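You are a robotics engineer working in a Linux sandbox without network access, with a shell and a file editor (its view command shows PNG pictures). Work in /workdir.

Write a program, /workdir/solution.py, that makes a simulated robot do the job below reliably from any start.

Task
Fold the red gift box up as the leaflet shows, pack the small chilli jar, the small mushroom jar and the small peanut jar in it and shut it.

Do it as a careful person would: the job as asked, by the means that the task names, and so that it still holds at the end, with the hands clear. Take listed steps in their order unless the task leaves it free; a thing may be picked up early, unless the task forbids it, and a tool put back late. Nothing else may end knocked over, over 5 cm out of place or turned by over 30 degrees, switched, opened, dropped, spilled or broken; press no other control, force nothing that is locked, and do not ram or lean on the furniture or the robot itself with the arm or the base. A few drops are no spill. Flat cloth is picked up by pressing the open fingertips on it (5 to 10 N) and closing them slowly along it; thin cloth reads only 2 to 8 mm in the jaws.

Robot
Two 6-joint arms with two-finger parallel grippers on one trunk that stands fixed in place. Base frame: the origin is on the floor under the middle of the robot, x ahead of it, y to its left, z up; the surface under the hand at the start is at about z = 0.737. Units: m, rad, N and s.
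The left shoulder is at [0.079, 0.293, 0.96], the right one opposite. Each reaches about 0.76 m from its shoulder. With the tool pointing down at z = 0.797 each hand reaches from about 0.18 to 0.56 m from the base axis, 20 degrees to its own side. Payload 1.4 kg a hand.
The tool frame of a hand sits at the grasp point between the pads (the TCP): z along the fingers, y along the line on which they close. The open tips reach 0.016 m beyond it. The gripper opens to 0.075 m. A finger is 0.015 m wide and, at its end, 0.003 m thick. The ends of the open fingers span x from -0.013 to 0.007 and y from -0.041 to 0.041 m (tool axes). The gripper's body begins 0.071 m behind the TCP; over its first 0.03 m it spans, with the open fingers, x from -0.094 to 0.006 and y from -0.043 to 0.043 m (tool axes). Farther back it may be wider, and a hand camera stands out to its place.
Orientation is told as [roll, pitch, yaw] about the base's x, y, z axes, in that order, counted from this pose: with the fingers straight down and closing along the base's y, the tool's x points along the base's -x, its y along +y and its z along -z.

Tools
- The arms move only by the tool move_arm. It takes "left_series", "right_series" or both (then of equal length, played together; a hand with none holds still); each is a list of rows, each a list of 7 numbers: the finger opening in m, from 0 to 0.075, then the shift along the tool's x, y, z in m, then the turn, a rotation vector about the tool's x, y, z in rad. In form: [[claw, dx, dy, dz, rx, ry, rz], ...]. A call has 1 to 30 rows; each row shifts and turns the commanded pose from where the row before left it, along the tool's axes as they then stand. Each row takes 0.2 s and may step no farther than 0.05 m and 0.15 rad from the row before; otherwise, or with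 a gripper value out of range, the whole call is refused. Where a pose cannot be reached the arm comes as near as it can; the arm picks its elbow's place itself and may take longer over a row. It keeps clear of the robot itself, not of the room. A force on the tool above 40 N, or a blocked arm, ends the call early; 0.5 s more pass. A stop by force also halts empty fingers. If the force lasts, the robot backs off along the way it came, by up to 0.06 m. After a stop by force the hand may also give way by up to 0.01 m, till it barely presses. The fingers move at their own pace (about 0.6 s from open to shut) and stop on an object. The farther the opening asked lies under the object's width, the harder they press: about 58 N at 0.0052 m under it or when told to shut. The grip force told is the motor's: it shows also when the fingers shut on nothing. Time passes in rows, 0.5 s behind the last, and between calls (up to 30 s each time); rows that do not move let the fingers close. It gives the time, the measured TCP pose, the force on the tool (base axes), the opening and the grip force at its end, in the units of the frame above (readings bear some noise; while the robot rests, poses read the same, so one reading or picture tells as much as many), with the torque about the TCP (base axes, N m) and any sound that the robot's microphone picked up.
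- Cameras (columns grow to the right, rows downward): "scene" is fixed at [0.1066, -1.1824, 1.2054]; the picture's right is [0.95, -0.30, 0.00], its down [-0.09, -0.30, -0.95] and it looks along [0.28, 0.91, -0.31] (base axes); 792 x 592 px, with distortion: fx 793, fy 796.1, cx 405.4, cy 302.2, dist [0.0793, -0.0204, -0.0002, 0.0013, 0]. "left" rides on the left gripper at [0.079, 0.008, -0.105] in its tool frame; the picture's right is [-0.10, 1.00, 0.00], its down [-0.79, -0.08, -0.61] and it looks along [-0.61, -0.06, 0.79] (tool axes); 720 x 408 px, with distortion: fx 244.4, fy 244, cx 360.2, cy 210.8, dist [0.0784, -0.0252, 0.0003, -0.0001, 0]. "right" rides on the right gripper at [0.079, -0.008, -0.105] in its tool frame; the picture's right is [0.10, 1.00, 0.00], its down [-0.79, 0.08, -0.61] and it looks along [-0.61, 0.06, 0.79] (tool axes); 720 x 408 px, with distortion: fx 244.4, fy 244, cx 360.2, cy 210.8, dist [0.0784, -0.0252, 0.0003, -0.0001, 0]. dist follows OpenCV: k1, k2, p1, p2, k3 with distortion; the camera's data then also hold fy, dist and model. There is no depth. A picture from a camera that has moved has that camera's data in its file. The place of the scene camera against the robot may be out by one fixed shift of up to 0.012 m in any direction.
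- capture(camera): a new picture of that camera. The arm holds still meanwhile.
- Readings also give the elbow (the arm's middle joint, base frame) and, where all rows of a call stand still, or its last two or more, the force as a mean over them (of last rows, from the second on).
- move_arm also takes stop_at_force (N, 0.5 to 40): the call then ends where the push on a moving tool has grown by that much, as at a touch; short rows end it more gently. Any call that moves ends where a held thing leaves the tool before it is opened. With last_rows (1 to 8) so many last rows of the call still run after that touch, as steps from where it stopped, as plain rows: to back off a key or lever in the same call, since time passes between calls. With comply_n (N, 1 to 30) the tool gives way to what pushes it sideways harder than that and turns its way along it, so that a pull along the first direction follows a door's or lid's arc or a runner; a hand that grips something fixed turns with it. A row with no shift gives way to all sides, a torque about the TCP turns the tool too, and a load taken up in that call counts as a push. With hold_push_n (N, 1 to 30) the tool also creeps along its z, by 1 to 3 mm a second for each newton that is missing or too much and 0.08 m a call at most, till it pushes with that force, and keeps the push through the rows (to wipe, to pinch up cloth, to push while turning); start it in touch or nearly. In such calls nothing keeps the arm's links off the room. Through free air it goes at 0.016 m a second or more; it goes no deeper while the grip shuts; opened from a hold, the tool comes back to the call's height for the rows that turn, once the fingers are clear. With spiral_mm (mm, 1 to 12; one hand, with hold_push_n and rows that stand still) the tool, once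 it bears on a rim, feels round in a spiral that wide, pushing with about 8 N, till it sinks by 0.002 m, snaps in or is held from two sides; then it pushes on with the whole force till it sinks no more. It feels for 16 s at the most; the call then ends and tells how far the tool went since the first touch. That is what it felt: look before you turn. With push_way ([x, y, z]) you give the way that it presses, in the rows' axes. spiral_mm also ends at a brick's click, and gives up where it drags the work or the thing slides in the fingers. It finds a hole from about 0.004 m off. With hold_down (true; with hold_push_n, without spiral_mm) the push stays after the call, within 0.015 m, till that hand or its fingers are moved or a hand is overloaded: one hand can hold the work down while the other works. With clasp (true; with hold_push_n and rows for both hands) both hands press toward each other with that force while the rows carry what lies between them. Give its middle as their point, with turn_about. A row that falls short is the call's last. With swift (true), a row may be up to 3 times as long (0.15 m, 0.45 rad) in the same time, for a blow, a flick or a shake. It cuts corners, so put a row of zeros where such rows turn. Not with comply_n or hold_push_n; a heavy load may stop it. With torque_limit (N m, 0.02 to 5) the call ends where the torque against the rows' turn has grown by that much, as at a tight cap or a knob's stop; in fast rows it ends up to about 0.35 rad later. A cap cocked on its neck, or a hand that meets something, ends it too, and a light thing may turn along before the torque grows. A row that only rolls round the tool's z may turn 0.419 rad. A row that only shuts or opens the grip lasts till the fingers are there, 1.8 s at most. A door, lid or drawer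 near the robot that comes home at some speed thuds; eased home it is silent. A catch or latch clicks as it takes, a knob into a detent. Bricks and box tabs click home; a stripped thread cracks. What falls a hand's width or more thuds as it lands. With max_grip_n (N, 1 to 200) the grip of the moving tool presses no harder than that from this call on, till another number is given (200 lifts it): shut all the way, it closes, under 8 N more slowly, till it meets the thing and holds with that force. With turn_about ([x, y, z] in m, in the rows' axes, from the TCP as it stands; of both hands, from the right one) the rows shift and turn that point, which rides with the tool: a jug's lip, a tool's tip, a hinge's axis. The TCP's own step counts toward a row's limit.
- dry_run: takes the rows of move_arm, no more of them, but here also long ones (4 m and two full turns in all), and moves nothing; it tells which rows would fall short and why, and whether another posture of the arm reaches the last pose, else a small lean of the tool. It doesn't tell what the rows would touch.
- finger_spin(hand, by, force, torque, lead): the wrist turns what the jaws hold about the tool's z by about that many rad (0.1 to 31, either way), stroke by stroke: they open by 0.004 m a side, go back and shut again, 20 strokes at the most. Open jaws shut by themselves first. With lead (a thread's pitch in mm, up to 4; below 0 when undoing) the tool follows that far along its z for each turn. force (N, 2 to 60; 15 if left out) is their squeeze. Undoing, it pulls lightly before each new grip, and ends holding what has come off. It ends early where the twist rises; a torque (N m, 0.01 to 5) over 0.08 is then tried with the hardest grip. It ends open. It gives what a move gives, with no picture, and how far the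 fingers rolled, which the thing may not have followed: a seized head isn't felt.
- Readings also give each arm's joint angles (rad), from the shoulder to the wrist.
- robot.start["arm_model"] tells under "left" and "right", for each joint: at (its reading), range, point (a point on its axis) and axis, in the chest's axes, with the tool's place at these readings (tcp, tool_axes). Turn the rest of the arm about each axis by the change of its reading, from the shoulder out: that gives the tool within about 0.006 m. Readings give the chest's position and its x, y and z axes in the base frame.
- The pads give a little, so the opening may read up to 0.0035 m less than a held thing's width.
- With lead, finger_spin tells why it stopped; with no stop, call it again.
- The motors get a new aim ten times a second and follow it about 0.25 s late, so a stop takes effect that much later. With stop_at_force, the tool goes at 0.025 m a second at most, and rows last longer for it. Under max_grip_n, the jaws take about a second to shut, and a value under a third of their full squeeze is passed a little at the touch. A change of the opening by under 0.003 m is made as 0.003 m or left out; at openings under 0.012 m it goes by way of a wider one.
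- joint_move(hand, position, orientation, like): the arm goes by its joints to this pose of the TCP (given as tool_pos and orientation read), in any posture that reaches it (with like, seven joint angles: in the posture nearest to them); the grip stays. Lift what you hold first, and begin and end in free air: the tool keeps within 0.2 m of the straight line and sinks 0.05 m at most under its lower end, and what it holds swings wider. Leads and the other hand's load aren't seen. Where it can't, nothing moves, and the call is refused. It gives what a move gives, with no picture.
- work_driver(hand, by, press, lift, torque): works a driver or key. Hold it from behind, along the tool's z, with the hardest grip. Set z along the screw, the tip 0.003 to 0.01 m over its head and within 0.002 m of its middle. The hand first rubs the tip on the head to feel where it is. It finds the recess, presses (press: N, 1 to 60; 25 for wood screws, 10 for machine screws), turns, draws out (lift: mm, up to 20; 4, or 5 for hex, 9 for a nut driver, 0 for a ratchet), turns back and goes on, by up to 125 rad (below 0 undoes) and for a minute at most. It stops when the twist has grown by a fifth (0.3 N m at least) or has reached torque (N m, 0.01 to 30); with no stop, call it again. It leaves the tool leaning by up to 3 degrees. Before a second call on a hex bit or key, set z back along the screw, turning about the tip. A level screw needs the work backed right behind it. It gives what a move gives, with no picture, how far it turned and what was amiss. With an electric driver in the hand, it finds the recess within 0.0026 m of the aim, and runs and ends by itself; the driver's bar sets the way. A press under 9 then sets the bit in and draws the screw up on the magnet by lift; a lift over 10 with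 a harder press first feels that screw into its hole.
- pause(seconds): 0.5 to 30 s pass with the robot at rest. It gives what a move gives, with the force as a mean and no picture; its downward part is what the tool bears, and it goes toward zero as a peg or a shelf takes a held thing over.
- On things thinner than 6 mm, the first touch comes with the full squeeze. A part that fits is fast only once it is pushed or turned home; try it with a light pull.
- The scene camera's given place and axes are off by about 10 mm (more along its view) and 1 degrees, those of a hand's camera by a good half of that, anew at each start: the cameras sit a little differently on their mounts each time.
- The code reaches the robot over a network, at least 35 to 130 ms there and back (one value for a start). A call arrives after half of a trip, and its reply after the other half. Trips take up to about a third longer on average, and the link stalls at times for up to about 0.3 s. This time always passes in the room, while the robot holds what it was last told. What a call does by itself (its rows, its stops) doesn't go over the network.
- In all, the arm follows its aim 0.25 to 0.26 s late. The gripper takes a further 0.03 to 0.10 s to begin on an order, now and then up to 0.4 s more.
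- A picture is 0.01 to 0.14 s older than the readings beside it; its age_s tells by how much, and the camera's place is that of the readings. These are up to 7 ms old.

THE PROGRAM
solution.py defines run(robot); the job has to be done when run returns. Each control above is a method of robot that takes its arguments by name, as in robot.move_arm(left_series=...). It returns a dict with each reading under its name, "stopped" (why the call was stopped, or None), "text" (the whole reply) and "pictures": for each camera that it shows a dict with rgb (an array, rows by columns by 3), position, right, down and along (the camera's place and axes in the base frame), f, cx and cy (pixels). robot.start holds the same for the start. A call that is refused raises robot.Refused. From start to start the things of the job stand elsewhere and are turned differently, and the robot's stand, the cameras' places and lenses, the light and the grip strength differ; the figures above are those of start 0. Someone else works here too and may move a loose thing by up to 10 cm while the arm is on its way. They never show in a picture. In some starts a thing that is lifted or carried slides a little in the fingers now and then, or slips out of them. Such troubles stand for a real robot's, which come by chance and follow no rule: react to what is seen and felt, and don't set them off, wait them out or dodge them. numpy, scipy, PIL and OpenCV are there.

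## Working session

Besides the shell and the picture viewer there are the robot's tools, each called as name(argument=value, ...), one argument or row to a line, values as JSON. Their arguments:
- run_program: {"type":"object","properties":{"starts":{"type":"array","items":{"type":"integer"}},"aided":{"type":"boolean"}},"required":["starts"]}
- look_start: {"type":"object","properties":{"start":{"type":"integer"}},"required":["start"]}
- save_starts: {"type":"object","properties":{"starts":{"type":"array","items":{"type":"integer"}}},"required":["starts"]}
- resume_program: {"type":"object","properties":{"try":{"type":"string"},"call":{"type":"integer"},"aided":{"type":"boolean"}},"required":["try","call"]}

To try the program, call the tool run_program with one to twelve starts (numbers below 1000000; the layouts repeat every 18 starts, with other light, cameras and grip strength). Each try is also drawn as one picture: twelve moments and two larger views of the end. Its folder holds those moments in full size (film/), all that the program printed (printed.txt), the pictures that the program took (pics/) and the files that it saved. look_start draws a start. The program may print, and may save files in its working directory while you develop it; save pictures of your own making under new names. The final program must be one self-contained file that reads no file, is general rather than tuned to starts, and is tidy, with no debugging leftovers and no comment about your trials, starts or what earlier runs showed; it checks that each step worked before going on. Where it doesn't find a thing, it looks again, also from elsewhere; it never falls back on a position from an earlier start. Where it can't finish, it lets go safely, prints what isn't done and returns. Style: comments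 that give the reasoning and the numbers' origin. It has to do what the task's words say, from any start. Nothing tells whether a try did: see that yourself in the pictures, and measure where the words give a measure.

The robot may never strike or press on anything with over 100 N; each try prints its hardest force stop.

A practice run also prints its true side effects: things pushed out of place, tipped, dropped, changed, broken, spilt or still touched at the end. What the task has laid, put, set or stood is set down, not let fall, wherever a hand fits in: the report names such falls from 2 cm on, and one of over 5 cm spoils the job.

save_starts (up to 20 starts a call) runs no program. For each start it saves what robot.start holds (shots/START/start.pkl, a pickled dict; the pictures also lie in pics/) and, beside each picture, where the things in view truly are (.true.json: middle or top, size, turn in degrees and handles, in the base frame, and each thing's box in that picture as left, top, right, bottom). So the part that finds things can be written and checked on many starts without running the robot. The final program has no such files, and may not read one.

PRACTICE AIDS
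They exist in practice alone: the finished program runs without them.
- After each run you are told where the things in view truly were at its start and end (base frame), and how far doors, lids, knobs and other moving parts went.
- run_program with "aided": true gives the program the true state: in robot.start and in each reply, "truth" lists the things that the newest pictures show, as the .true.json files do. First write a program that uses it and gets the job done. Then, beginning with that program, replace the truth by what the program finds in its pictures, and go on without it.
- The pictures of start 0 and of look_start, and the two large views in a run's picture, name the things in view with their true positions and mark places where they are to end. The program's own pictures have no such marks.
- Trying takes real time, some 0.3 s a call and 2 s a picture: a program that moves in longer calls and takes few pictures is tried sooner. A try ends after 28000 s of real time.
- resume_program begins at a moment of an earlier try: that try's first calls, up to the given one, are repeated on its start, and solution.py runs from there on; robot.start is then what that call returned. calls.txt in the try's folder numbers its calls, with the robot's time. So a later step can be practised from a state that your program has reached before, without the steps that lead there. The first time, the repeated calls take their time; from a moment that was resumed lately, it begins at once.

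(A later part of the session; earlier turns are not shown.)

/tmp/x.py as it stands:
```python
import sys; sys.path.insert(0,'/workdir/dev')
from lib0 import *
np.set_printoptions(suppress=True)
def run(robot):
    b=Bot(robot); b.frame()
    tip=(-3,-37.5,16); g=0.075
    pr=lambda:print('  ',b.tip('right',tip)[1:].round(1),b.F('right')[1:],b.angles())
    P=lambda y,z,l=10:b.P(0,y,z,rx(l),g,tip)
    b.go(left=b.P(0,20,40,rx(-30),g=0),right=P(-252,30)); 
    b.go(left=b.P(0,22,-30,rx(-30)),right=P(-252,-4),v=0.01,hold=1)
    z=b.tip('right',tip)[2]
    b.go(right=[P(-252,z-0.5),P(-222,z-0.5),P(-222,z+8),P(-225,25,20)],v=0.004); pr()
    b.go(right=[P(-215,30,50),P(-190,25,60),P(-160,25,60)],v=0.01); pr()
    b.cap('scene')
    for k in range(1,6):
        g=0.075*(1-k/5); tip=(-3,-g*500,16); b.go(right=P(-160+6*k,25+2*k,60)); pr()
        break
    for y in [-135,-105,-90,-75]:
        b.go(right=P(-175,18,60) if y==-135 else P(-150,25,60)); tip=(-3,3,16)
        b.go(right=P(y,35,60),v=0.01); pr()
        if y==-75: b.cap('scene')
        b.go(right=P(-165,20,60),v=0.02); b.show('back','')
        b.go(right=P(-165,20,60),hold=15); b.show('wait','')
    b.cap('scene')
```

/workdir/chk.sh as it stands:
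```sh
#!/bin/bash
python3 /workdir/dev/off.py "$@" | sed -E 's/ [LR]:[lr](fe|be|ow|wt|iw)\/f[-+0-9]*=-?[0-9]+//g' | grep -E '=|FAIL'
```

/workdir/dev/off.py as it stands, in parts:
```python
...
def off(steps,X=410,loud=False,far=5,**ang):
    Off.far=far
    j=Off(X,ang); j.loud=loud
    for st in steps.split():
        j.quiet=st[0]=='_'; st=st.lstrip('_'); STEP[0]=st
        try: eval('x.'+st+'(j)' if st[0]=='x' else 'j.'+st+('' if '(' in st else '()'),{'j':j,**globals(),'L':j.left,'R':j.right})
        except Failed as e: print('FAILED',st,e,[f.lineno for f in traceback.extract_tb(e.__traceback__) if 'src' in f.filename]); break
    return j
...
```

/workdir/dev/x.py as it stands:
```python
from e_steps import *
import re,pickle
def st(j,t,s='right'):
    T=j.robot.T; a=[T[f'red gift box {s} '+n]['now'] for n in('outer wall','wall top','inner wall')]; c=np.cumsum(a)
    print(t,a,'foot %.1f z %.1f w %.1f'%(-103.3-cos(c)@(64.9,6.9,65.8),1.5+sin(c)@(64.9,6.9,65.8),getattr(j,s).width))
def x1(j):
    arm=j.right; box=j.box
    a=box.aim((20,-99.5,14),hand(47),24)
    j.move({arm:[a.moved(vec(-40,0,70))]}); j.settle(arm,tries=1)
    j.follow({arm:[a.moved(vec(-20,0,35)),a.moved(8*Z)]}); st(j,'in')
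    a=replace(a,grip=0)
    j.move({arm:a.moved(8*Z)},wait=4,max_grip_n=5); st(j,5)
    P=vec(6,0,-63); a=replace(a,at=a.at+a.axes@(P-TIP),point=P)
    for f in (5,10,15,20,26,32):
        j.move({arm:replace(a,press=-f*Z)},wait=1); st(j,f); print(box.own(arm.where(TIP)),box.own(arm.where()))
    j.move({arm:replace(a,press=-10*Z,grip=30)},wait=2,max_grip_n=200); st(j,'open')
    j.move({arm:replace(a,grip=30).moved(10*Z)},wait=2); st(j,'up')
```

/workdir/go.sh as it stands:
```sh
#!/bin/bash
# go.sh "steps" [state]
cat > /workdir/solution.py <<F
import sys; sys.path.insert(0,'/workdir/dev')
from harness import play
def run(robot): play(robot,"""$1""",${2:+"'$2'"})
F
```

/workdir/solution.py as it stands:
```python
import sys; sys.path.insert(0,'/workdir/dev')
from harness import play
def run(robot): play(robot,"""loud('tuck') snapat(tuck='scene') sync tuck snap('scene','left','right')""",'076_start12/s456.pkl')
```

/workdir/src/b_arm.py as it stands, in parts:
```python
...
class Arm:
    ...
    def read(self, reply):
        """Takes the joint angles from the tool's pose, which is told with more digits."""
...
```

```bash
cd /workdir && cat src/e_steps.py dev/harness.py dev/off.py dev/t_lay.py
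```

```text
from g_tray import *
# ------------------------------------------------------------------------------------------
# The lid, and the order of it all
# ------------------------------------------------------------------------------------------


class Job(Folder):
    def crease_wings(self):
        """Both hands pinch a wing each and bend it in, so that their pulls on the box cancel."""
        box = self.box

        def at(wing, back=0, grip=0):
            folds = {'right lid wing': wing}
            own, shift = box.folded('right lid wing', folds)
            axes = own @ hand(0, 90, 0, np.interp(wing, (0, 70), (26, 12)))
            return {arm: [box.aim(own @ vec(180, -120, 1.5) + shift, axes, grip, TIP + back * Z,
                                  mirror=arm.side > 0, folds=folds)] for arm in self.arms}
        self.fly(at(12, 55, 50))
        self.follow(at(8, 0, 50))
        self.pinch(*self.arms)
        for wing in (50, 98):
            self.follow(at(wing))
        self.note('wing')
        self.move(at(48))
        self.move(at(48, 0, 20), wait=2)
        self.move(at(48, 45, 20))
        self.rest()
        self.track({'left lid wing': 48, 'right lid wing': 48, 'lid': 1})

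    def clamp_front(self, arm):
        """Holds the box down by its front wall, from the side."""
        def at(back):
            return self.box.aim((-63, -40, 44), hand(0, 56, 90), 25, TIP + back * Z, mirror=arm.side > 0)
        self.fly({arm: at(130)})
        self.follow({arm: [at(50), at(0)]}, step=25)
        self.pinch(arm)
        arm.trim = np.zeros(6)
        self.move({arm: replace(arm.aim, press=-15 * Z)})
        self.track({}, self.other(arm))

    def release(self, arm):
        self.move({arm: self.slack(arm)})
        self.move({arm: replace(arm.aim, grip=25)}, wait=2)
        self.move({arm: arm.aim.backed(130)})
        self.rest()

    def squeeze_wing(self, arm):
        """Squeezes a wing flat against the lid: only then does it stay square enough to go in."""
        box = self.box
        self.clamp_front(self.other(arm))

        def at(wing, gap=0, out=36):
            axes = hand(0, np.interp(wing - gap, (30, 75), (66, 72)), 90 + box.angles['lid'])
            return against(box, 'right lid wing', (194, -92.3 - out), {'right lid wing': wing}, axes,
                           out * sin(wing) + 20, 1, gap, 0 if gap else 2.8, arm.side > 0)
        self.fly({arm: at(48, 18, 68)}, True)
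        self.follow({arm: [at(48, 10)]})
        for wing in (75, 105, 135):
            self.follow({arm: [at(wing)]}, 3)
            self.note('wing %d' % wing)
        self.move({arm: replace(at(175, 0.1, 30), grip=0, point=finger(-arm.side, 6))}, 8, wait=3)
        self.note('wing %.1f' % arm.width)
        flat = 3.5 < arm.width < 8  # two layers of card
        arm.trim = np.zeros(6)
        self.move({arm: at(135, 1)}, wait=1)
        self.move({arm: [at(110, 1), at(90, 5), at(85, 50)]}, 20)
        self.release(self.other(arm))
        if flat:
            box.locked.add(arm.name + ' lid wing')
        self.track({arm.name + ' lid wing': 91, 'lid': 1})

    def crease_flap(self):
        box, arm = self.box, self.right
        self.clamp_front(self.left)

        def at(flap, lid, back=0, grip=0, load=0):
            folds = {'flap': flap, 'lid': lid}
            own, shift = box.folded('flap', folds)
            return box.aim(own @ vec(282, -72, 1.5) + shift, own @ hand(0, 90, 0, 22), grip,
                           TIP + back * Z, -load * box.folded('lid', folds)[0][:, 2], folds=folds)
        now = box.angles['flap'], box.angles['lid']
        self.fly({arm: at(*now, 70, 50)})
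        self.follow({arm: [at(*now, 30, 50), at(*now, 0, 50)]})
        self.pinch(arm)
        # The lid is leaned back meanwhile, to where the wrist can follow.
        for flap, lid in ((35, -8), (70, -18), (101, -24)):
            self.follow({arm: [at(flap, lid, load=3)]})
        self.settle(arm, within=3)
        self.note('flap')
        arm.trim = np.zeros(6)
        self.move({arm: [at(80, -16, load=1.5), at(48, -4)]})
        self.move({arm: at(48, -4, 0, 25)}, wait=2)
        self.move({arm: at(48, -4, 100, 25)})
        self.release(self.left)
        self.track({'flap': 49, 'lid': -2})

    def tuck(self):
        """The flap clears the front wall only if it is bent beyond 104 degrees. One finger keeps it
        so, the other brings the lid down, and the left hand stands behind the box as a stop."""
        box, arm = self.box, self.right
        lid_now, flap_now = box.angles['lid'], box.angles['flap']

        def push(lid, flap, gap=0):
            folds = {'back wall': 91, 'lid': lid, 'flap': flap}
            own, shift = box.folded('flap', folds)
            share = np.clip((flap - flap_now) / (14 + 0.75 * flap_now), 0, 1)
            return box.aim(own @ vec(284, 12, -gap) + shift,
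                           hand(np.interp(lid, (0, 45, 70), (15, 0, 12)), 25, 90), 60, vec(7, 30, 16),
                           box.folded('lid', folds)[0] @ vec(-4.2, 0, 0.6) * share, folds=folds)
        self.fly({arm: push(lid_now, flap_now, 30).moved(-150 * Y)})
        self.follow({arm: [push(lid_now, flap_now, gap) for gap in (30, 4)]}, step=30)
        self.move({arm: [push(lid_now + (42 - lid_now) * share, max(80, flap_now + 15))
                         for share in (0.25, 0.6, 1)]}, 10)
        self.note('tuck')
        self.track({'lid': 45, 'flap': 80}, self.left)
        self.bear_on({self.left: box.aim((75, 17, 3), hand(0, -52))}, 14, 120)
        box.origin += box.axes[:, 0] * (box.own(self.left.where())[0] - 70)
        self.follow({arm: [push(47, 97), push(52, 111)]})
        self.settle(arm, within=2)
        self.note('tuck')
        for lid in (58, 64, 70):
            self.follow({arm: [push(lid, 111)]})
            self.note('tuck')
        # Upright and open, the hand has its front finger outside the wall and no lower than the lid.
        rear = box.own(arm.where(vec(7, -33, 16)))
        arm.trim = np.zeros(6)
        self.move({arm: box.aim(rear - 4 * Z, hand(0, 25, 90), OPEN, vec(7, -40, 16), press=-7 * Z)}, 8)
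        self.note('tuck')
        for force in (8, 16):
            self.move({arm: box.aim((*rear[:2], 67), hand(-2, 25, 90), OPEN, vec(7, -40, 16),
                                    press=-force * Z)}, 6)
            self.note('tuck')
        self.let_up(arm, self.left, height=110)
        self.rest()
        self.track({'lid': 90, 'flap': 90})

    def begin(self):
        self.seek_jars(self.survey(OVERVIEWS + HIGH_VIEWS))
        # The lid must be in reach, and should lie no farther out than the blank did, since the
        # leaflet stands there; nearer than 270 the cameras meet the robot's stand.
        self.flat_x = np.clip(self.box.world(OUTLINE)[:, 0].max() - 328, 272, 300)

    def square_up(self):
        self.rest()
        self.slide(self.flat_x, (20, -135))
        self.survey(LOW_VIEWS)

    def next_step(self):
        """The first of the leaflet's steps that is not done, going by what was last seen."""
        if not self.box or any(place is None for place in self.jars.values()):
            return 'find the box and the jars', self.begin
        angles, locked = self.box.angles, self.box.locked
        folding = 'front wall' not in locked
        steps = [
            (folding and any(map(in_the_way, self.jars.values())), 'move the jars aside', self.clear_table),
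            (len(self.rounds) < 2, 'lay the blank straight', self.square_up),
            (angles['back wall'] < 22, 'raise the back wall', self.raise_back),
            (angles['back wall'] < 55 and angles['front wall'] < 45, 'crease the back wall', self.flip_back),
            (angles['front wall'] < 45, 'fold the front wall', self.raise_front),
            *[(min(angles[f'{arm.name} {end} ear'] for end in ('front', 'back')) < EAR_IN,
               f'fold the {arm.name} ears in', partial(self.fold_ears, arm)) for arm in (self.right, self.left)],
            ('right outer wall' not in locked, 'fold the right wall', self.right_side),
            (folding, 'fold the left wall', self.left_side),
            (self.jars, 'pack the jars', self.pack),
            (min(angles['left lid wing'], angles['right lid wing']) < 30, 'bend the wings', self.crease_wings),
            *[(f'{arm.name} lid wing' not in locked, f'fold the {arm.name} wing in',
               partial(self.squeeze_wing, arm)) for arm in self.arms],
            (angles['flap'] < 30 and angles['lid'] < 25, 'fold the flap', self.crease_flap),
            (angles['lid'] < 85, 'shut the lid', self.tuck),
        ]
        return next(((words, step) for due, words, step in steps if due), None)

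    def recover(self):
        self.back_off()
        if self.box:
            self.track({name: angle for name, angle in self.box.angles.items() if name not in self.box.locked})
            if self.jars:
                self.seek_jars()
                self.rest()

    def work(self):
        tries = Counter()
        while due := self.next_step():
            words, step = due
            tries[words] += 1
            if tries[words] > (8 if 'jars' in words else 4):
                raise Failed('it failed again and again')
            try:
                step()
            except (Failed, self.robot.Refused) as trouble:
                print(f'Could not {words}: {trouble}. Trying again.')
                self.recover()
SNAP={}; LOUD=['$^']; OPT=dict(fix=True,stop=None,fails=2)
import re,sys,pickle,time,traceback,os; sys.path[:0]=['/workdir/src','/workdir/dev']
from e_steps import *
import common,x
np.set_printoptions(suppress=True,precision=1,linewidth=200)
def ab(n): return ''.join(w[0] for w in n.split())
def log(*o,loud=False):
    print(*o,file=open('log.txt','a'))
    if loud: print(*o)
fm=lambda v,d=0:','.join(f'{x:.{d}f}' for x in v)
class Stop(Exception): pass
class Spy:
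    """wraps the robot: counts calls, keeps truth, saves pictures"""
    def __init__(s,r): s.r=r; s.start=r.start; s.n=0; s.T={}; s.new={}; s.upd(r.start); s.job=None; s.tag=''; s.t=0
    def upd(s,r):
        s.new={t['name'].replace('tuck ',''):dict(t,n=s.n) for t in r.get('truth',[])} or s.new; s.T.update(s.new)
    def __getattr__(s,k):
        f=getattr(s.r,k)
        if k=='Refused': return f
        def g(**kw):
            try: r=f(**kw)
            except s.r.Refused as e: log('    ## refused',k,e); raise
            s.n+=1; s.upd(r)
            if 'time_s' in r: s.t=r['time_s']
            for l in r['text'].split('\n'):
                if re.search('sound|heard|click|thud',l): log('    ##',l[:100])
            if r.get('stopped'): log('    ##',s.n,k,r.get('time_s'),r.get('stopped')[:110])
            if k=='capture':
                c=kw['camera']; j=s.job; a=getattr(j,c,None)
                pickle.dump(dict(pic=r['pictures'][c],T=s.T,cam=c,arm=a,box=j.box),open(f'c{s.n:03d}_{c}_{s.tag}.pkl','wb'))
            return r
        return g
class Dev(Job):
    def snap(s,*cs):
        for c in cs: s.robot.capture(camera=c)
    def loud(s,r): LOUD[0]=r
    def opt(s,**k): OPT.update(k)
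    def snapat(s,**k): SNAP.update(k)
    def rawbox(s,since=None):
        T={k:v for k,v in s.robot.T.items() if v.get('n',0)>=(s.robot.n if since is None else since) and (k=='red gift box' or k[13:] in('back wall','front wall','left outer wall','right outer wall'))}
        if 'red gift box' not in T: return None
        x,y,th,z=common.boxpose(T)
        if len(T)<3: th=np.radians(T['red gift box']['yaw']+90)
        return Box(x*1e3,y*1e3,z*1e3,np.degrees(th))
    def mine(s,p): return s.gauge[1].world(s.gauge[0].own(p))
    def truebox(s,since=None):
        t=s.rawbox(since)
        return t and hasattr(s,'gauge') and Box(*s.mine(t.origin),t.yaw+s.gauge[1].yaw-s.gauge[0].yaw)
    def survey(s,p):
        v=super().survey(p); t=s.rawbox(s.robot.n-1)
        if t: s.gauge=(t,deepcopy(s.box)); log('gauge',s.box.origin-t.origin,round(s.box.yaw-t.yaw,1))
        return v
    def seek_jars(s,*a):
        super().seek_jars(*a); s.jarerr()
    def jarerr(s):
        if hasattr(s,'gauge'): log('jars',*[f"{n[0]}({fm(p[:2])})e({fm((p-s.mine(np.array(s.robot.T[f'small {n} jar']['centre'])*1e3))[:2])})" for n,p in s.jars.items()])
    def track(s,expected=(),*arms):
        n0=s.robot.n; b0=deepcopy(s.box); b0.angles.update(expected); t0=time.process_time(); bad=''
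        if len(arms)==1 and s.robot.T: s.look(s.other(arms[0]))
        try: super().track(expected,*arms)
        except Failed:
            bad='LOST'
            if not (s.robot.T and OPT['fix']): raise
        finally:
            t=s.truebox(n0+1)
            if t:
                for n in PANELS:
                    v=s.robot.T.get('red gift box '+n,{}); t.angles[n]=v['now'] if v.get('n',0)>n0 else None
            pickle.dump(dict(n=range(n0+1,s.robot.n+1),box=b0,loose=list(expected),arms=[a.name for a in arms or s.arms],true=t,got=s.box,tag=s.robot.tag),open(f't{s.robot.n:03d}.pkl','wb'))
        b=s.box; o=[f'{s.robot.n} track{bad} ({fm([*b.origin[:2],b.yaw])})']
        if t:
            e=np.r_[(b.origin-t.origin)[:2],b.yaw-t.yaw]; o.append(f'e({fm(e,1)})')
            if OPT['fix'] and (bad or np.abs(e*(1,1,2)).max()>3.5): b.origin[:2]=t.origin[:2]; b.yaw=t.yaw; o.append('FIX')
        for n in PANELS:
            tr=t.angles[n] if t else None
            if n not in b.locked and (b.angles[n] or tr and abs(tr)>5):
                o.append(f'{ab(n)}={b.angles[n]:.0f}'+('' if tr is None else f'/{tr:.0f}'))
                if tr is not None and OPT['fix'] and abs(b.angles[n]-tr)>4: b.angles[n]=tr; o[-1]+='!'
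        log(*o,'%.1fs'%(time.process_time()-t0))
        return np.linalg.norm(b.origin-b0.origin)
    def note(s,tag,full=False):
        if not s.box: return
        o=[f'{s.robot.n} {tag}']; last=s.__dict__.setdefault('_l',{})
        for a in s.arms:
            if last.get(a.name) is not a.aim and not tag.startswith('==') or tag.startswith('fail'): o.append(f'{a.name[0].upper()}e({fm((a.where()-a.aim.at)@s.box.axes)})F({fm(a.force()@s.box.axes)})')
            last[a.name]=a.aim
        for n in PANELS:
            v=s.robot.T.get('red gift box '+n,{}).get('now',0)
            if abs(v-last.get(n,0))>1.5 or (full and abs(v-last.get(n+'!',0))>1.5):
                o.append(f'{ab(n)}={v:.0f}'); last[n]=v
                if full: last[n+'!']=v
        t=s.truebox()
        if t:
            d=np.r_[s.box.own(t.origin),t.yaw-s.box.yaw,s.robot.T['red gift box']['tilt']]
            if np.abs(d-last.get('box',0)).max()>1.5: o.append(f'box({fm(d)})'); last['box']=d
        log(*o,loud=re.match(LOUD[0],tag) or tag.startswith('fail'))
        if tag=='jar seen': s.jarerr()
        for k,cs in SNAP.items():
            if re.match(k,tag): s.snap(*cs.split())
    def save(s,tag):
        s.saved=s.robot.n,s.robot.T
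        for v in [v for r in s.rounds for v,_ in r]+s.overview: v.__dict__.pop('colours',0)
        pickle.dump({k:v for k,v in s.__dict__.items() if k!='robot'},open(f's{s.robot.n}.pkl','wb')); s.note(f'== {tag} t={time.time()-T0[0]:.0f}/{s.robot.t:.0f}',True)
    def next_step(s):
        d=super().next_step(); s.save(d and d[0])
        if not d: log('DONE',s.robot.n,round(time.time()-T0[0]),loud=True); return d
        s.robot.tag=d[0].replace(' the ',' ').replace(' ','-')
        if OPT['stop'] and re.search(OPT['stop'],d[0]): raise Stop(d[0])
        return d
    def recover(s):
        e=sys.exc_info(); s.note('fail '+str(e[1])[:150]+' '+' '.join(f'{f.name}:{f.lineno}' for f in traceback.extract_tb(e[2])[1:5]),True); s.snap('scene'); OPT['fails']-=1
        if OPT['fails']<0: raise Stop('fails')
        super().recover()
T0=[0]
def play(robot,steps,state=None):
    spy=Spy(robot); T0[0]=time.time()
    if state: j=Dev.__new__(Dev); j.__dict__=pickle.load(open('/workdir/runs/'+state,'rb')); spy.n,T=j.saved; spy.T={**T,**spy.T}; j.robot=spy
    else: j=Dev(spy)
    spy.job=j
    try:
        for st in steps.split():
            spy.tag=st.split('(')[0]; eval(('x.'+st+'(j)' if st[0]=='x' else 'j.'+st+('' if '(' in st else '()')),{'j':j,'L':j.left,'R':j.right,**globals()})
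            if not st.startswith(('snap','loud','opt','work')): j.save('after '+st)
    except Stop as e: log('stopped before',e,spy.n,round(time.time()-T0[0]),loud=True)
    except Exception: log(repr(sys.exc_info()[1])[:400],[(f.name,f.lineno) for f in traceback.extract_tb(sys.exc_info()[2])][2:],loud=True); j.note('fail',True); j.snap('scene')
"""offline path check: off('steps',X,**angles)"""
from chk import *
import chk,traceback,x
from e_steps import *
_G2={n:g[(np.round(g[:,0]-g[:,0].min())%6==0)&(np.round(g[:,1]-g[:,1].min())%6==0)] for n,g in chk._G.items()}
for n,p in PANELS.items():
    c=np.vstack([p.corners,p.corners[:1]]); e=np.vstack([np.linspace(a,b,int(np.linalg.norm(a-b)/3)+2) for a,b in zip(c[:-1],c[1:])]); _G2[n]=np.vstack([_G2[n],np.c_[e,np.full(len(e),1.5)]])
LOW=[]; STEP=['']
class Off(Job):
    near=-1.0; far=5; loud=False
    def __init__(s,X,ang):
        s.left,s.right=s.arms=[Arm(chk._st,'left'),Arm(chk._st,'right')]; s.box=Box(X,0,740,0); s.heard=''; s.rounds=[0,0]; s.flat_x=X; s.overview=[]; s.jars={n:vec(*p,740) for n,p in dict(chilli=(612,275),mushroom=(612,188),peanut=(385,-405)).items()}
        import f_jars; f_jars.find_jar=lambda v,n,*a:s.jars[n]; f_jars.is_bare=lambda v,p:p[1]<s.edge; s.edge=300
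        s.set(**ang); s.quiet=True; s.rest(); s.quiet=False
    def set(s,**ang):
        for k,v in ang.items():
            for n in PANELS:
                if ab(n)==k or (n.split()[0] in('left','right') and ab(n)[1:]==k and k not in('fw','bw')): s.box.angles[n]=v
    def settle(s,*a,**k): return 0
    def track(s,e=(),*a): s.box.angles.update(e); return 0
    def look(s,*a): return []
    def check_hold(s,a): a.width=45
    def pinch(s,*arms): s.move({arm: replace(arm.aim, grip=0) for arm in arms})
    def seat_side(s,a): s.set(**{a.name[0]+k:90 for k in('ow','wt','iw')}); super().seat_side(a); s.heard='click'
    def snap(s,*a,**k): pass
    def sync(s): pass
    def note(s,tag): print('  .',tag) if s.loud else 0
    def move(s,aims,step=30,straight=True,wait=0,**o):
        P={}
        for arm,w in aims.items():
            P[arm]=[]
            for aim in w if isinstance(w,list) else [w]:
                b=arm.aim; arm.trim=np.zeros(6); arm.told=arm.goal; st=arm.stretch; arm.stretch=lambda f:np.zeros(6)
                try: path=arm.plan(aim,8 if straight else 20,straight)
                finally: del arm.stretch
                lead=arm.stretch(aim.load+(0 if aim.press is None else aim.press)); rest=s.box.angles
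                for n,v in b.folds.items(): rest[n]=max(rest[n],.57*(v-14))
                for i,(q,g) in enumerate(path):
                    k=(i+1)/len(path); P[arm].append((q,g,q+k*lead,{n:(1-k)*b.folds.get(n,rest[n])+k*aim.folds.get(n,rest[n]) for n in {*b.folds,*aim.folds}}))
                arm.q=arm.motors=arm.goal; arm.grip=arm.width=aim.grip
        if s.quiet: return
        W={}
        def put(k,d,lim):
            if d<lim and d<W.get(k[0],(99,))[0]: W[k[0]]=d,k[1]
        N=max(map(len,P.values()))
        for i in range(N):
            now={a:P[a][min(int(i*len(P[a])/N+.999),len(P[a])-1)] if a in P else (a.goal,a.grip,a.goal+a.stretch(a.aim.load+(0 if a.aim.press is None else a.aim.press)),a.aim.folds) for a in s.arms}
            ang={}; [ang.update({n:max(v,s.box.angles[n]-3) if 'wall' in n and 'inner' not in n or 'ear' in n else v for n,v in v[3].items()}) for v in now.values()]; C=[];K=[]
            Ws={n:s.box.world(_G2[n]@Q.T+sh) for n in PANELS for Q,sh in [s.box.folded(n,ang)]}
            for arm,(q,g,qc,_) in now.items():
                h=arm.name[0].upper(); Pt,r,t=cloud(arm,q,g); LOW.append((STEP[0],np.c_[Pt,r][Pt[:,2]-r<740+52])); C.append((Pt,r,t)); K.append(cloud(arm,qc,g)); p,A=arm.pose(q)[:2]
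                m=np.degrees(np.minimum(np.minimum(q,qc)-arm.limits[0],arm.limits[1]-np.maximum(q,qc))); put((h+':J',m.argmin()+1),m.min(),3)
                for PP in (Pt,K[-1][0]):
                    d=np.stack([PP[:,0]-150,np.maximum(PP[:,2]-895,830-PP[:,2])],1); d=np.linalg.norm(np.maximum(d,0),axis=1)+np.minimum(d.max(1),0)-r; put((h+':plat',t[d.argmin()]),d.min(),25)
                d=np.where(t=='tip',99,Pt[:,2]-r-740); put((h+':table',t[d.argmin()]),d.min(),2)
                for n,Wn in Ws.items():
                    if np.linalg.norm(Wn.mean(0)-p)>330: continue
                    T=(Wn-p)@A; d,k=sdf(T,g); j=d.argmin(); d,k=d[j],k[j]
                    if k=='fin': k='f%s%.0f'%('+-'[int(T[j,1]<0)] if g>5 else '',16-T[j,2])
                    big=r>0; dd=np.linalg.norm(Pt[big][:,None]-Wn[::3],axis=2).min(1)-r[big]
                    if dd.min()<d: d,k=dd.min(),t[big][dd.argmin()]
                    if g<1 and k[0]=='f' and abs(T[j,1])<2.5 and abs(s.box.axes@s.box.folded(n,ang)[0][:,2]@A[:,1])>.99: continue
                    put((h+':'+ab(n),k),d-1.5,s.near if k[0]=='f' and k[1]!='o' and (arm.aim.load.any() and n in arm.aim.folds or arm.aim.press is not None) else s.far)
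            for nm,((Pa,r,t),(Q,u,v)) in (('arms',C),('cmd',K)):
                d=np.linalg.norm(Pa[::2,None]-Q[::2],axis=2)-r[::2,None]-u[::2]; a,b=np.unravel_index(d.argmin(),d.shape); put((nm,t[2*a]+'/'+v[2*b]),d.min(),45 if r[2*a]+u[2*b]>0 else 25)
        fr=[f for f in traceback.extract_stack() if f.filename.endswith(('steps.py','x.py')) or '/src/f_' in f.filename or '/src/g_' in f.filename or f.name in('slide','off')][-1]
        old=getattr(s,'old',{}); s.old={k:round(v[0]) for k,v in W.items()}; W={k:v for k,v in W.items() if old.get(k)!=round(v[0])}
        if W: print(f'{fr.name}:{fr.lineno}',{ab(n):round(v) for a in aims for n,v in a.aim.folds.items()} or '',*[f'{k}/{w}={d:.0f}' for k,(d,w) in W.items()])
def clear(box,arm,aim,skip=()):
    """smallest margin of one pose, and what sets it"""
    q,e=arm.solve(aim)
    if e>1: return -99,'reach'
    Pt,r,t=cloud(arm,q,aim.grip); p,A=arm.pose(q)[:2]; m=np.degrees(np.minimum(q-arm.limits[0],arm.limits[1]-q)); o=[(m.min()*2,'J%d'%(m.argmin()+1))]
    d=np.stack([Pt[:,0]-150,np.maximum(Pt[:,2]-895,830-Pt[:,2])],1); d=np.linalg.norm(np.maximum(d,0),axis=1)+np.minimum(d.max(1),0)-r; o.append((d.min()-15,'pl'))
    d=np.where(t=='tip',99,Pt[:,2]-r-740); o.append((d.min(),'T'+t[d.argmin()][:2]))
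    for n in PANELS:
        if ab(n) in skip: continue
        Q,sh=box.folded(n,aim.folds); Wn=box.world(_G2[n]@Q.T+sh); d,k=sdf((Wn-p)@A,aim.grip); big=r>0
        o.append((min(d.min(),(np.linalg.norm(Pt[big][:,None]-Wn[::3],axis=2).min(1)-r[big]).min())-1.5,ab(n)))
    return min(o)
def apart(aL,aR):
    (Pa,r,t),(Q,u,v)=[cloud(a,a.solve(m)[0],m.grip) for a,m in((L,aL),(R,aR))]
    return (np.linalg.norm(Pa[::2,None]-Q[::2],axis=2)-r[::2,None]-u[::2]).min()
def off(steps,X=410,loud=False,far=5,**ang):
    Off.far=far
    j=Off(X,ang); j.loud=loud
    for st in steps.split():
        j.quiet=st[0]=='_'; st=st.lstrip('_'); STEP[0]=st
        try: eval('x.'+st+'(j)' if st[0]=='x' else 'j.'+st+('' if '(' in st else '()'),{'j':j,**globals(),'L':j.left,'R':j.right})
        except Failed as e: print('FAILED',st,e,[f.lineno for f in traceback.extract_tb(e.__traceback__) if 'src' in f.filename]); break
    return j
if __name__=='__main__': off(sys.argv[1],**eval('dict(%s)'%','.join(sys.argv[2:])))
from off import *
import io,contextlib,re
for i in range(18):
    T=common.truth(i); x,y,th,z=common.boxpose(T); j=Off(300,{}); j.box=Box(x*1e3,y*1e3,740,np.degrees(th)); j.edge=300 if i in(1,9,11,16,4) else 450
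    j.jars={n:vec(*(np.array(T[f'small {n} jar']['centre'][:2])*1e3),740) for n in LID_COLOURS}; j.flat_x=np.clip(j.box.world(OUTLINE)[:, 0].max() - 328, 272, 300)
    o=io.StringIO(); j0=j1=dict(j.jars); err=''
    with contextlib.redirect_stdout(o):
      try:
        while any(map(in_the_way,j.jars.values())): j.clear_table()
        j1=dict(j.jars); j.rest(); j.slide(j.flat_x,(20,-135))
        j.box=Box(370,0,740,0); j.set(bw=90,fw=89,fe=90,be=90,ow=90,wt=90,iw=90); j.box.locked={'front wall'}
        while j.jars: j.pack()
      except Exception as e: err=repr(e)+str([(f.name,f.lineno) for f in traceback.extract_tb(e.__traceback__)][1:3])
    W={}
    for l in o.getvalue().split('\n'):
        for k,v in re.findall(r'(\S+)=(-?\d+)',l):
            k=l.split()[0]+' '+re.sub(r'f[-+]*\d+$','f',k)
            if int(v)<(18 if 'plat' in k else 40 if 'arms' in k or 'cmd' in k else 2) and not re.search('slide.*/f',k): W[k]=min(W.get(k,99),int(v))
    print(i,[(j0[n][:2].astype(int).tolist(),j1[n][:2].astype(int).tolist()) for n in j0 if j0[n] is not j1[n]],err,W)
```

```bash
cd /workdir && python3 - <<'E'
import re
p='dev/off.py'; s=open(p).read()
s=s.replace("f.name in('slide','off')][-1]","f.name in('slide','off','<module>')][-1]")
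open(p,'w').write(s)
E
cd dev && time python3 t_lay.py
```

```text
0 [([377, 213], [540, 335]), ([298, 327], [385, 405])]  {}
1 [([373, 349], [385, 405]), ([726, 118], [612, 188]), ([432, -334], [470, -405])]  {}
2 [([310, 267], [385, 405]), ([528, 196], [612, 188])]  {}
3 [([468, 379], [470, 405]), ([480, 288], [540, 335]), ([290, -356], [385, -405])]  {}
4 [([439, 181], [612, 188]), ([505, 307], [540, 335])]  {}
5 [([350, 149], [385, 405]), ([400, 254], [540, 335])]  {}
6 [([415, 327], [385, 405]), ([597, -227], [612, -188])]  {}
7 [([512, 233], [540, 335]), ([401, 120], [612, 188])]  {}
8 [([253, 260], [385, 405]), ([506, 216], [612, 188])]  {}
9 [([498, 197], [612, 188]), ([588, 56], [612, 275])]  {}
10 [([468, -259], [540, -335])]  {}
11 [([446, 192], [612, 188]), ([659, 85], [612, 275])]  {}
12 [([498, 300], [540, 335]), ([446, -357], [470, -405])]  {}
13 [([433, 374], [470, 405]), ([529, 299], [540, 335]), ([352, -324], [385, -405])]  {}
14 [([333, 273], [385, 405]), ([478, -259], [540, -335])]  {}
15 [([638, 101], [612, 188]), ([505, 313], [540, 335])]  {}
16 [([412, 138], [612, 188]), ([499, 147], [612, 275])]  {}
17 [([243, 198], [385, 405]), ([437, 44], [612, 188])]  {}
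real	3m34.159s
user	3m22.040s
sys	0m10.943s
```

```bash
cd /workdir && time ./chk.sh "raise_back flip_back raise_front fold_ears(R) fold_ears(L) set(fw=62,bw=48) right_side left_side pack pack pack crease_wings squeeze_wing(L) squeeze_wing(R) crease_flap tuck" X=285 far=2 | cut -c1-200
```

```text
raise_back:59  L:l/f+-3=2 L:llw/f+-3=1
raise_back:59  L:l/f+-0=-1 L:llw/f+-0=-1
pry:42  R:rlw/f-2=-2
raise_back:62  L:plat/rail=25
raise_back:69  R:rlw/f-21=-0
raise_back:69  R:rlw/f-35=-6
raise_back:69  R:rlw/f-40=-8
raise_back:75 {'bw': 10} R:l/f-2=-3 R:rlw/f-53=-11
raise_back:75 {'bw': 25} R:rlw/f-51=-7
raise_back:75 {'bw': 42} R:l/f-8=-2 R:rlw/f-53=-5
raise_back:75 {'bw': 75} R:l/f-7=-1
raise_back:75 {'bw': 88} R:l/f-6=-0
raise_back:78 {'bw': 38} R:rlw/rail=-6
slide:125  R:rlw/rail=-3
flip_back:96 {'bw': 38, 'l': 0} R:rlw/f75=-5
flip_back:99 {'bw': 43, 'l': 0} R:rlw/f65=-12 R:l/f19=-6
flip_back:99 {'bw': 62, 'l': 3} R:rlw/f65=-13
flip_back:99 {'bw': 85, 'l': 6} R:l/f19=-5 R:rlw/f60=-9
flip_back:99 {'bw': 105, 'l': 7} R:rlw/f21=-0
flip_back:99 {'bw': 122, 'l': 6} R:rlw/f15=1
flip_back:104 {'bw': 62, 'l': 0} R:l/f21=-3 R:rlw/rail=-10
flip_front:152  R:J/4=1
flip_front:156 {'fw': 80} L:fw/f25=-2
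draw_front:232 {'fw': 62, 'lfe': 90} L:lfe/rail=-2
draw_front:233 {'fw': 62, 'lfe': 90} L:lfe/rail=-1
draw_front:239 {'fw': 97, 'lfe': 90} L:lfe/rail=-2
pry:46  R:rlw/rail=-3
roll_side:279 {'low': 90, 'lwt': 94, 'liw': 64} arms/j5/j5=40
roll_side:281 {'low': 90, 'lwt': 72, 'liw': 106} arms/j5/j5=43
unclamp:317  R:rfe/rail=0 R:row/rail=-2 R:rwt/rail=-2 R:riw/rail=-2
unclamp:317  L:lfe/rail=0 L:low/rail=-2 L:lwt/rail=-2 L:liw/rail=-2
crease_wings:22 {'llw': 98, 'rlw': 98} arms/j5/j5=40 cmd/j5/j5=40
squeeze_wing:65 {'llw': 135} L:llw/f--1=1
squeeze_wing:65 {'rlw': 135} R:rlw/f+-2=1
squeeze_wing:66 {'rlw': 85} R:rlw/f+-3=2
crease_flap:87 {'f': 101, 'l': -24} R:rlw/f22=2
tuck:118 {'bw': 91, 'l': 47, 'f': 97} L:low/rail=1
tuck:122 {'bw': 91, 'l': 64, 'f': 111} R:l/f-1=-1
tuck:127  L:lbe/rail=1 R:l/f-38=-8 R:f/rail=-4
tuck:130  R:l/rail=-11 R:f/rail=-11
tuck:133  L:bw/f78=-0 L:l/f78=-0 L:llw/f79=2
real	0m50.124s
user	0m47.232s
sys	0m2.453s
```

```bash
cd /workdir && ./go.sh "work"
```

```text
(no output)
```

run_program(
  starts=[12,0,5],
  aided=true,
)

```text
start 12: the program ran to its end; ended at 60 s after 56 calls; force stops 0; side effects: none; picture: runs/078_start12/film.png
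truly, at the start (base frame, m): red gift box middle [0.41, 0.004, 0.737], turned -94.0 degrees; small chilli jar middle [0.498, 0.3, 0.755], turned -107.0 degrees; red gift box inside top [0.413, 0.003, 0.738], turned -94.0 degrees; small mushroom jar middle [0.661, 0.23, 0.755], turned -100.0 degrees; small peanut jar middle [0.446, -0.357, 0.755], turned 10.0 degrees; red gift box right front ear middle [0.309, -0.118, 0.737], turned to -0.0 degrees (shut 90.0, open 0.0); red gift box left front ear middle [0.325, 0.137, 0.737], turned to -0.0 degrees (shut 90.0, open 0.0); red gift box front wall middle [0.316, 0.01, 0.737], turned to 0.0 degrees (shut 90.0, open 0.0); red gift box right outer wall middle [0.401, -0.132, 0.737], turned to 0.0 degrees (shut 90.0, open 0.0); red gift box left outer wall middle [0.418, 0.139, 0.737], turned to 0.0 degrees (shut 90.0, open 0.0); red gift box left wall top middle [0.421, 0.175, 0.737], turned to 0.0 degrees (shut 90.0, open 0.0); red gift box right wall top middle [0.399, -0.168, 0.737], turned to 0.0 degrees (shut 90.0, open 0.0); red gift box left inner wall middle [0.423, 0.21, 0.737], turned to 0.0 degrees (shut 90.0, open 0.0); red gift box right inner wall middle [0.396, -0.203, 0.737], turned to 0.0 degrees (shut 90.0, open 0.0); red gift box right back ear middle [0.494, -0.129, 0.737], turned to 0.0 degrees (shut 90.0, open 0.0); red gift box left back ear middle [0.51, 0.125, 0.737], turned to 0.0 degrees (shut 90.0, open 0.0)
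truly, at the end (base frame, m): red gift box middle [0.41, 0.004, 0.737], turned -94.0 degrees; small chilli jar middle [0.498, 0.3, 0.755], turned -107.0 degrees; red gift box inside top [0.413, 0.003, 0.738], turned -94.0 degrees; small mushroom jar middle [0.661, 0.23, 0.755], turned -100.0 degrees; small peanut jar middle [0.446, -0.357, 0.755], turned 10.0 degrees; red gift box right inner wall middle [0.396, -0.203, 0.737], turned to 0.0 degrees (shut 90.0, open 0.0); red gift box right wall top middle [0.399, -0.168, 0.737], turned to 0.0 degrees (shut 90.0, open 0.0); red gift box left inner wall middle [0.423, 0.21, 0.737], turned to 0.0 degrees (shut 90.0, open 0.0); red gift box right outer wall middle [0.401, -0.132, 0.737], turned to 0.0 degrees (shut 90.0, open 0.0); red gift box left front ear middle [0.325, 0.137, 0.737], turned to -0.0 degrees (shut 90.0, open 0.0); red gift box left wall top middle [0.421, 0.175, 0.737], turned to 0.0 degrees (shut 90.0, open 0.0); red gift box left outer wall middle [0.418, 0.139, 0.737], turned to 0.0 degrees (shut 90.0, open 0.0); red gift box right back ear middle [0.494, -0.129, 0.737], turned to 0.0 degrees (shut 90.0, open 0.0); red gift box right front ear middle [0.309, -0.118, 0.737], turned to -0.0 degrees (shut 90.0, open 0.0); red gift box left back ear middle [0.51, 0.125, 0.737], turned to 0.0 degrees (shut 90.0, open 0.0); red gift box right lid wing middle [0.589, -0.124, 0.737], turned to 0.0 degrees (shut 90.0, open 0.0)
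truly, parts that move: red gift box right front ear turns from 90 (shut) to 0 (open) degrees: -0 at the start, -0 to -0 on the way, -0 at the end; red gift box left front ear turns from 90 (shut) to 0 (open) degrees: -0 at the start, -0 to -0 on the way, -0 at the end; red gift box front wall turns from 90 (shut) to 0 (open) degrees: 0 at the start, 0 to 0 on the way, 0 at the end; red gift box right outer wall turns from 90 (shut) to 0 (open) degrees: 0 at the start, 0 to 0 on the way, 0 at the end; red gift box left outer wall turns from 90 (shut) to 0 (open) degrees: 0 at the start, 0 to 0 on the way, 0 at the end; red gift box left wall top turns from 90 (shut) to 0 (open) degrees: 0 at the start, 0 to 0 on the way, 0 at the end; red gift box right wall top turns from 90 (shut) to 0 (open) degrees: 0 at the start, 0 to 0 on the way, 0 at the end; red gift box left inner wall turns from 90 (shut) to 0 (open) degrees: 0 at the start, 0 to 0 on the way, 0 at the end
Could not move the jars aside: the peanut jar is no longer where it was. Trying again.
18 fail the peanut jar is no longer where it was clear_table:114 park:104 pick:72 Le(-2,-3,4)F(0,-0,0) Re(0,1,2)F(1,-0,-1)
Could not move the jars aside: the peanut jar is no longer where it was. Trying again.
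37 fail the peanut jar is no longer where it was clear_table:114 park:104 pick:72 Le(1,-1,0)F(-0,1,1) Re(-1,0,2)F(1,-0,-1)
Could not move the jars aside: the peanut jar is no longer where it was. Trying again.
55 fail the peanut jar is no longer where it was clear_table:114 park:104 pick:72 Le(-2,-1,1)F(0,1,1) Re(1,-0,1)F(0,0,-1)
stopped before fails 56 78

start 0: the program ran to its end; ended at 78 s after 71 calls; force stops 0; side effects: none; picture: runs/078_start0/film.png
truly, at the start (base frame, m): red gift box middle [0.347, -0.039, 0.739], turned -64.0 degrees; small chilli jar middle [0.377, 0.213, 0.757], turned 164.0 degrees; red gift box inside top [0.35, -0.037, 0.74], turned -64.0 degrees; small mushroom jar middle [0.298, 0.327, 0.757], turned -100.0 degrees; small peanut jar middle [0.558, -0.413, 0.757], turned -172.0 degrees; red gift box left back ear middle [0.375, 0.116, 0.739], turned to 0.0 degrees (shut 90.0, open 0.0); red gift box left inner wall middle [0.257, 0.148, 0.739], turned to 0.0 degrees (shut 90.0, open 0.0); red gift box left wall top middle [0.272, 0.116, 0.739], turned to 0.0 degrees (shut 90.0, open 0.0); red gift box left outer wall middle [0.288, 0.084, 0.739], turned to 0.0 degrees (shut 90.0, open 0.0); red gift box left lid wing middle [0.465, 0.147, 0.739], turned to 0.0 degrees (shut 90.0, open 0.0); red gift box front wall middle [0.262, -0.079, 0.739], turned to 0.0 degrees (shut 90.0, open 0.0); red gift box right front ear middle [0.318, -0.194, 0.739], turned to -0.0 degrees (shut 90.0, open 0.0); red gift box right outer wall middle [0.405, -0.161, 0.739], turned to 0.0 degrees (shut 90.0, open 0.0); red gift box right wall top middle [0.421, -0.194, 0.739], turned to 0.0 degrees (shut 90.0, open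 0.0); red gift box back wall middle [0.431, 0.002, 0.739], turned to -0.0 degrees (shut 90.0, open 0.0); red gift box right inner wall middle [0.436, -0.225, 0.739], turned to 0.0 degrees (shut 90.0, open 0.0)
truly, at the end (base frame, m): red gift box middle [0.347, -0.039, 0.739], turned -64.0 degrees; small chilli jar middle [0.377, 0.213, 0.757], turned 164.0 degrees; red gift box inside top [0.35, -0.037, 0.74], turned -64.0 degrees; small mushroom jar middle [0.382, 0.406, 0.757], turned -148.0 degrees; small peanut jar middle [0.558, -0.413, 0.757], turned -172.0 degrees; red gift box left back ear middle [0.375, 0.116, 0.739], turned to 0.0 degrees (shut 90.0, open 0.0); red gift box left inner wall middle [0.257, 0.148, 0.739], turned to 0.0 degrees (shut 90.0, open 0.0); red gift box left wall top middle [0.272, 0.116, 0.739], turned to 0.0 degrees (shut 90.0, open 0.0); red gift box left lid wing middle [0.465, 0.147, 0.739], turned to 0.0 degrees (shut 90.0, open 0.0); red gift box left outer wall middle [0.288, 0.084, 0.739], turned to 0.0 degrees (shut 90.0, open 0.0); red gift box right front ear middle [0.318, -0.194, 0.739], turned to -0.0 degrees (shut 90.0, open 0.0); red gift box right wall top middle [0.421, -0.194, 0.739], turned to 0.0 degrees (shut 90.0, open 0.0); red gift box right inner wall middle [0.436, -0.225, 0.739], turned to 0.0 degrees (shut 90.0, open 0.0); red gift box right outer wall middle [0.405, -0.161, 0.739], turned to 0.0 degrees (shut 90.0, open 0.0); red gift box left front ear middle [0.208, 0.036, 0.739], turned to -0.0 degrees (shut 90.0, open 0.0); red gift box back wall middle [0.431, 0.002, 0.739], turned to -0.0 degrees (shut 90.0, open 0.0)
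truly, parts that move: red gift box left back ear turns from 90 (shut) to 0 (open) degrees: 0 at the start, 0 to 0 on the way, 0 at the end; red gift box left inner wall turns from 90 (shut) to 0 (open) degrees: 0 at the start, 0 to 0 on the way, 0 at the end; red gift box left wall top turns from 90 (shut) to 0 (open) degrees: 0 at the start, 0 to 0 on the way, 0 at the end; red gift box left outer wall turns from 90 (shut) to 0 (open) degrees: 0 at the start, 0 to 0 on the way, 0 at the end; red gift box left lid wing turns from 90 (shut) to 0 (open) degrees: 0 at the start, 0 to 0 on the way, 0 at the end; red gift box front wall turns from 90 (shut) to 0 (open) degrees: 0 at the start, 0 to 0 on the way, 0 at the end; red gift box right front ear turns from 90 (shut) to 0 (open) degrees: -0 at the start, -0 to -0 on the way, -0 at the end; red gift box right outer wall turns from 90 (shut) to 0 (open) degrees: 0 at the start, 0 to 0 on the way, 0 at the end
Could not move the jars aside: the chilli jar is no longer where it was. Trying again.
33 fail the chilli jar is no longer where it was clear_table:114 park:104 pick:72 Le(-2,1,2)F(1,-1,-2) Re(-4,-8,-1)F(-0,0,1)
Could not move the jars aside: the chilli jar is no longer where it was. Trying again.
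52 fail the chilli jar is no longer where it was clear_table:114 park:104 pick:72 Le(-0,-0,0)F(0,-0,-0) Re(-2,2,0)F(0,-1,2)
Could not move the jars aside: the chilli jar is no longer where it was. Trying again.
70 fail the chilli jar is no longer where it was clear_table:114 park:104 pick:72 Le(0,0,2)F(1,-1,-3) Re(-0,2,-0)F(-0,-1,1)
stopped before fails 71 107

start 5: the program ran to its end; ended at 57 s after 56 calls; force stops 0; side effects: none; picture: runs/078_start5/film.png
truly, at the start (base frame, m): red gift box middle [0.315, -0.113, 0.734], turned -82.0 degrees; small chilli jar middle [0.35, 0.149, 0.752], turned -139.0 degrees; red gift box inside top [0.319, -0.113, 0.735], turned -82.0 degrees; small mushroom jar middle [0.4, 0.254, 0.752], turned -143.0 degrees; small peanut jar middle [0.372, -0.415, 0.752], turned 155.0 degrees; red gift box left wall top middle [0.291, 0.057, 0.734], turned to 0.0 degrees (shut 90.0, open 0.0); red gift box left inner wall middle [0.286, 0.092, 0.734], turned to 0.0 degrees (shut 90.0, open 0.0); red gift box left outer wall middle [0.296, 0.021, 0.734], turned to 0.0 degrees (shut 90.0, open 0.0); red gift box left front ear middle [0.206, 0.0, 0.734], turned to -0.0 degrees (shut 90.0, open 0.0); red gift box left back ear middle [0.389, 0.026, 0.734], turned to 0.0 degrees (shut 90.0, open 0.0); red gift box right outer wall middle [0.334, -0.248, 0.734], turned to 0.0 degrees (shut 90.0, open 0.0); red gift box right wall top middle [0.339, -0.283, 0.734], turned to 0.0 degrees (shut 90.0, open 0.0); red gift box right back ear middle [0.425, -0.227, 0.734], turned to 0.0 degrees (shut 90.0, open 0.0); red gift box right front ear middle [0.241, -0.252, 0.734], turned to 0.0 degrees (shut 90.0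, open 0.0); red gift box right inner wall middle [0.344, -0.318, 0.734], turned to 0.0 degrees (shut 90.0, open 0.0); red gift box back wall middle [0.408, -0.1, 0.734], turned to 0.0 degrees (shut 90.0, open 0.0)
truly, at the end (base frame, m): red gift box middle [0.315, -0.113, 0.734], turned -82.0 degrees; small chilli jar middle [0.35, 0.149, 0.752], turned -139.0 degrees; red gift box inside top [0.319, -0.113, 0.735], turned -82.0 degrees; small mushroom jar middle [0.4, 0.254, 0.752], turned -143.0 degrees; small peanut jar middle [0.372, -0.415, 0.752], turned 155.0 degrees; red gift box left inner wall middle [0.286, 0.092, 0.734], turned to 0.0 degrees (shut 90.0, open 0.0); red gift box left wall top middle [0.291, 0.057, 0.734], turned to 0.0 degrees (shut 90.0, open 0.0); red gift box left outer wall middle [0.296, 0.021, 0.734], turned to 0.0 degrees (shut 90.0, open 0.0); red gift box left back ear middle [0.389, 0.026, 0.734], turned to 0.0 degrees (shut 90.0, open 0.0); red gift box right outer wall middle [0.334, -0.248, 0.734], turned to 0.0 degrees (shut 90.0, open 0.0); red gift box left front ear middle [0.206, 0.0, 0.734], turned to -0.0 degrees (shut 90.0, open 0.0); red gift box right wall top middle [0.339, -0.283, 0.734], turned to 0.0 degrees (shut 90.0, open 0.0); red gift box left lid wing middle [0.484, 0.028, 0.734], turned to 0.0 degrees (shut 90.0, open 0.0); red gift box right inner wall middle [0.344, -0.318, 0.734], turned to 0.0 degrees (shut 90.0, open 0.0); red gift box right front ear middle [0.241, -0.252, 0.734], turned to 0.0 degrees (shut 90.0, open 0.0); red gift box right back ear middle [0.425, -0.227, 0.734], turned to 0.0 degrees (shut 90.0, open 0.0)
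truly, parts that move: red gift box left wall top turns from 90 (shut) to 0 (open) degrees: 0 at the start, 0 to 0 on the way, 0 at the end; red gift box left inner wall turns from 90 (shut) to 0 (open) degrees: 0 at the start, 0 to 0 on the way, 0 at the end; red gift box left outer wall turns from 90 (shut) to 0 (open) degrees: 0 at the start, 0 to 0 on the way, 0 at the end; red gift box left front ear turns from 90 (shut) to 0 (open) degrees: -0 at the start, -0 to -0 on the way, -0 at the end; red gift box left back ear turns from 90 (shut) to 0 (open) degrees: 0 at the start, 0 to 0 on the way, 0 at the end; red gift box right outer wall turns from 90 (shut) to 0 (open) degrees: 0 at the start, 0 to 0 on the way, 0 at the end; red gift box right wall top turns from 90 (shut) to 0 (open) degrees: 0 at the start, 0 to 0 on the way, 0 at the end; red gift box right back ear turns from 90 (shut) to 0 (open) degrees: 0 at the start, 0 to 0 on the way, 0 at the end
Could not move the jars aside: the chilli jar is no longer where it was. Trying again.
18 fail the chilli jar is no longer where it was clear_table:114 park:104 pick:72 Le(1,-1,1)F(0,-0,-1) Re(7,10,7)F(-1,0,1)
Could not move the jars aside: the chilli jar is no longer where it was. Trying again.
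37 fail the chilli jar is no longer where it was clear_table:114 park:104 pick:72 Le(-1,-0,1)F(1,-0,-1) Re(-0,-1,0)F(0,1,-0)
Could not move the jars aside: the chilli jar is no longer where it was. Trying again.
55 fail the chilli jar is no longer where it was clear_table:114 park:104 pick:72 Le(-0,-0,1)F(1,-0,-1) Re(-2,2,-0)F(0,-1,2)
stopped before fails 56 78
```

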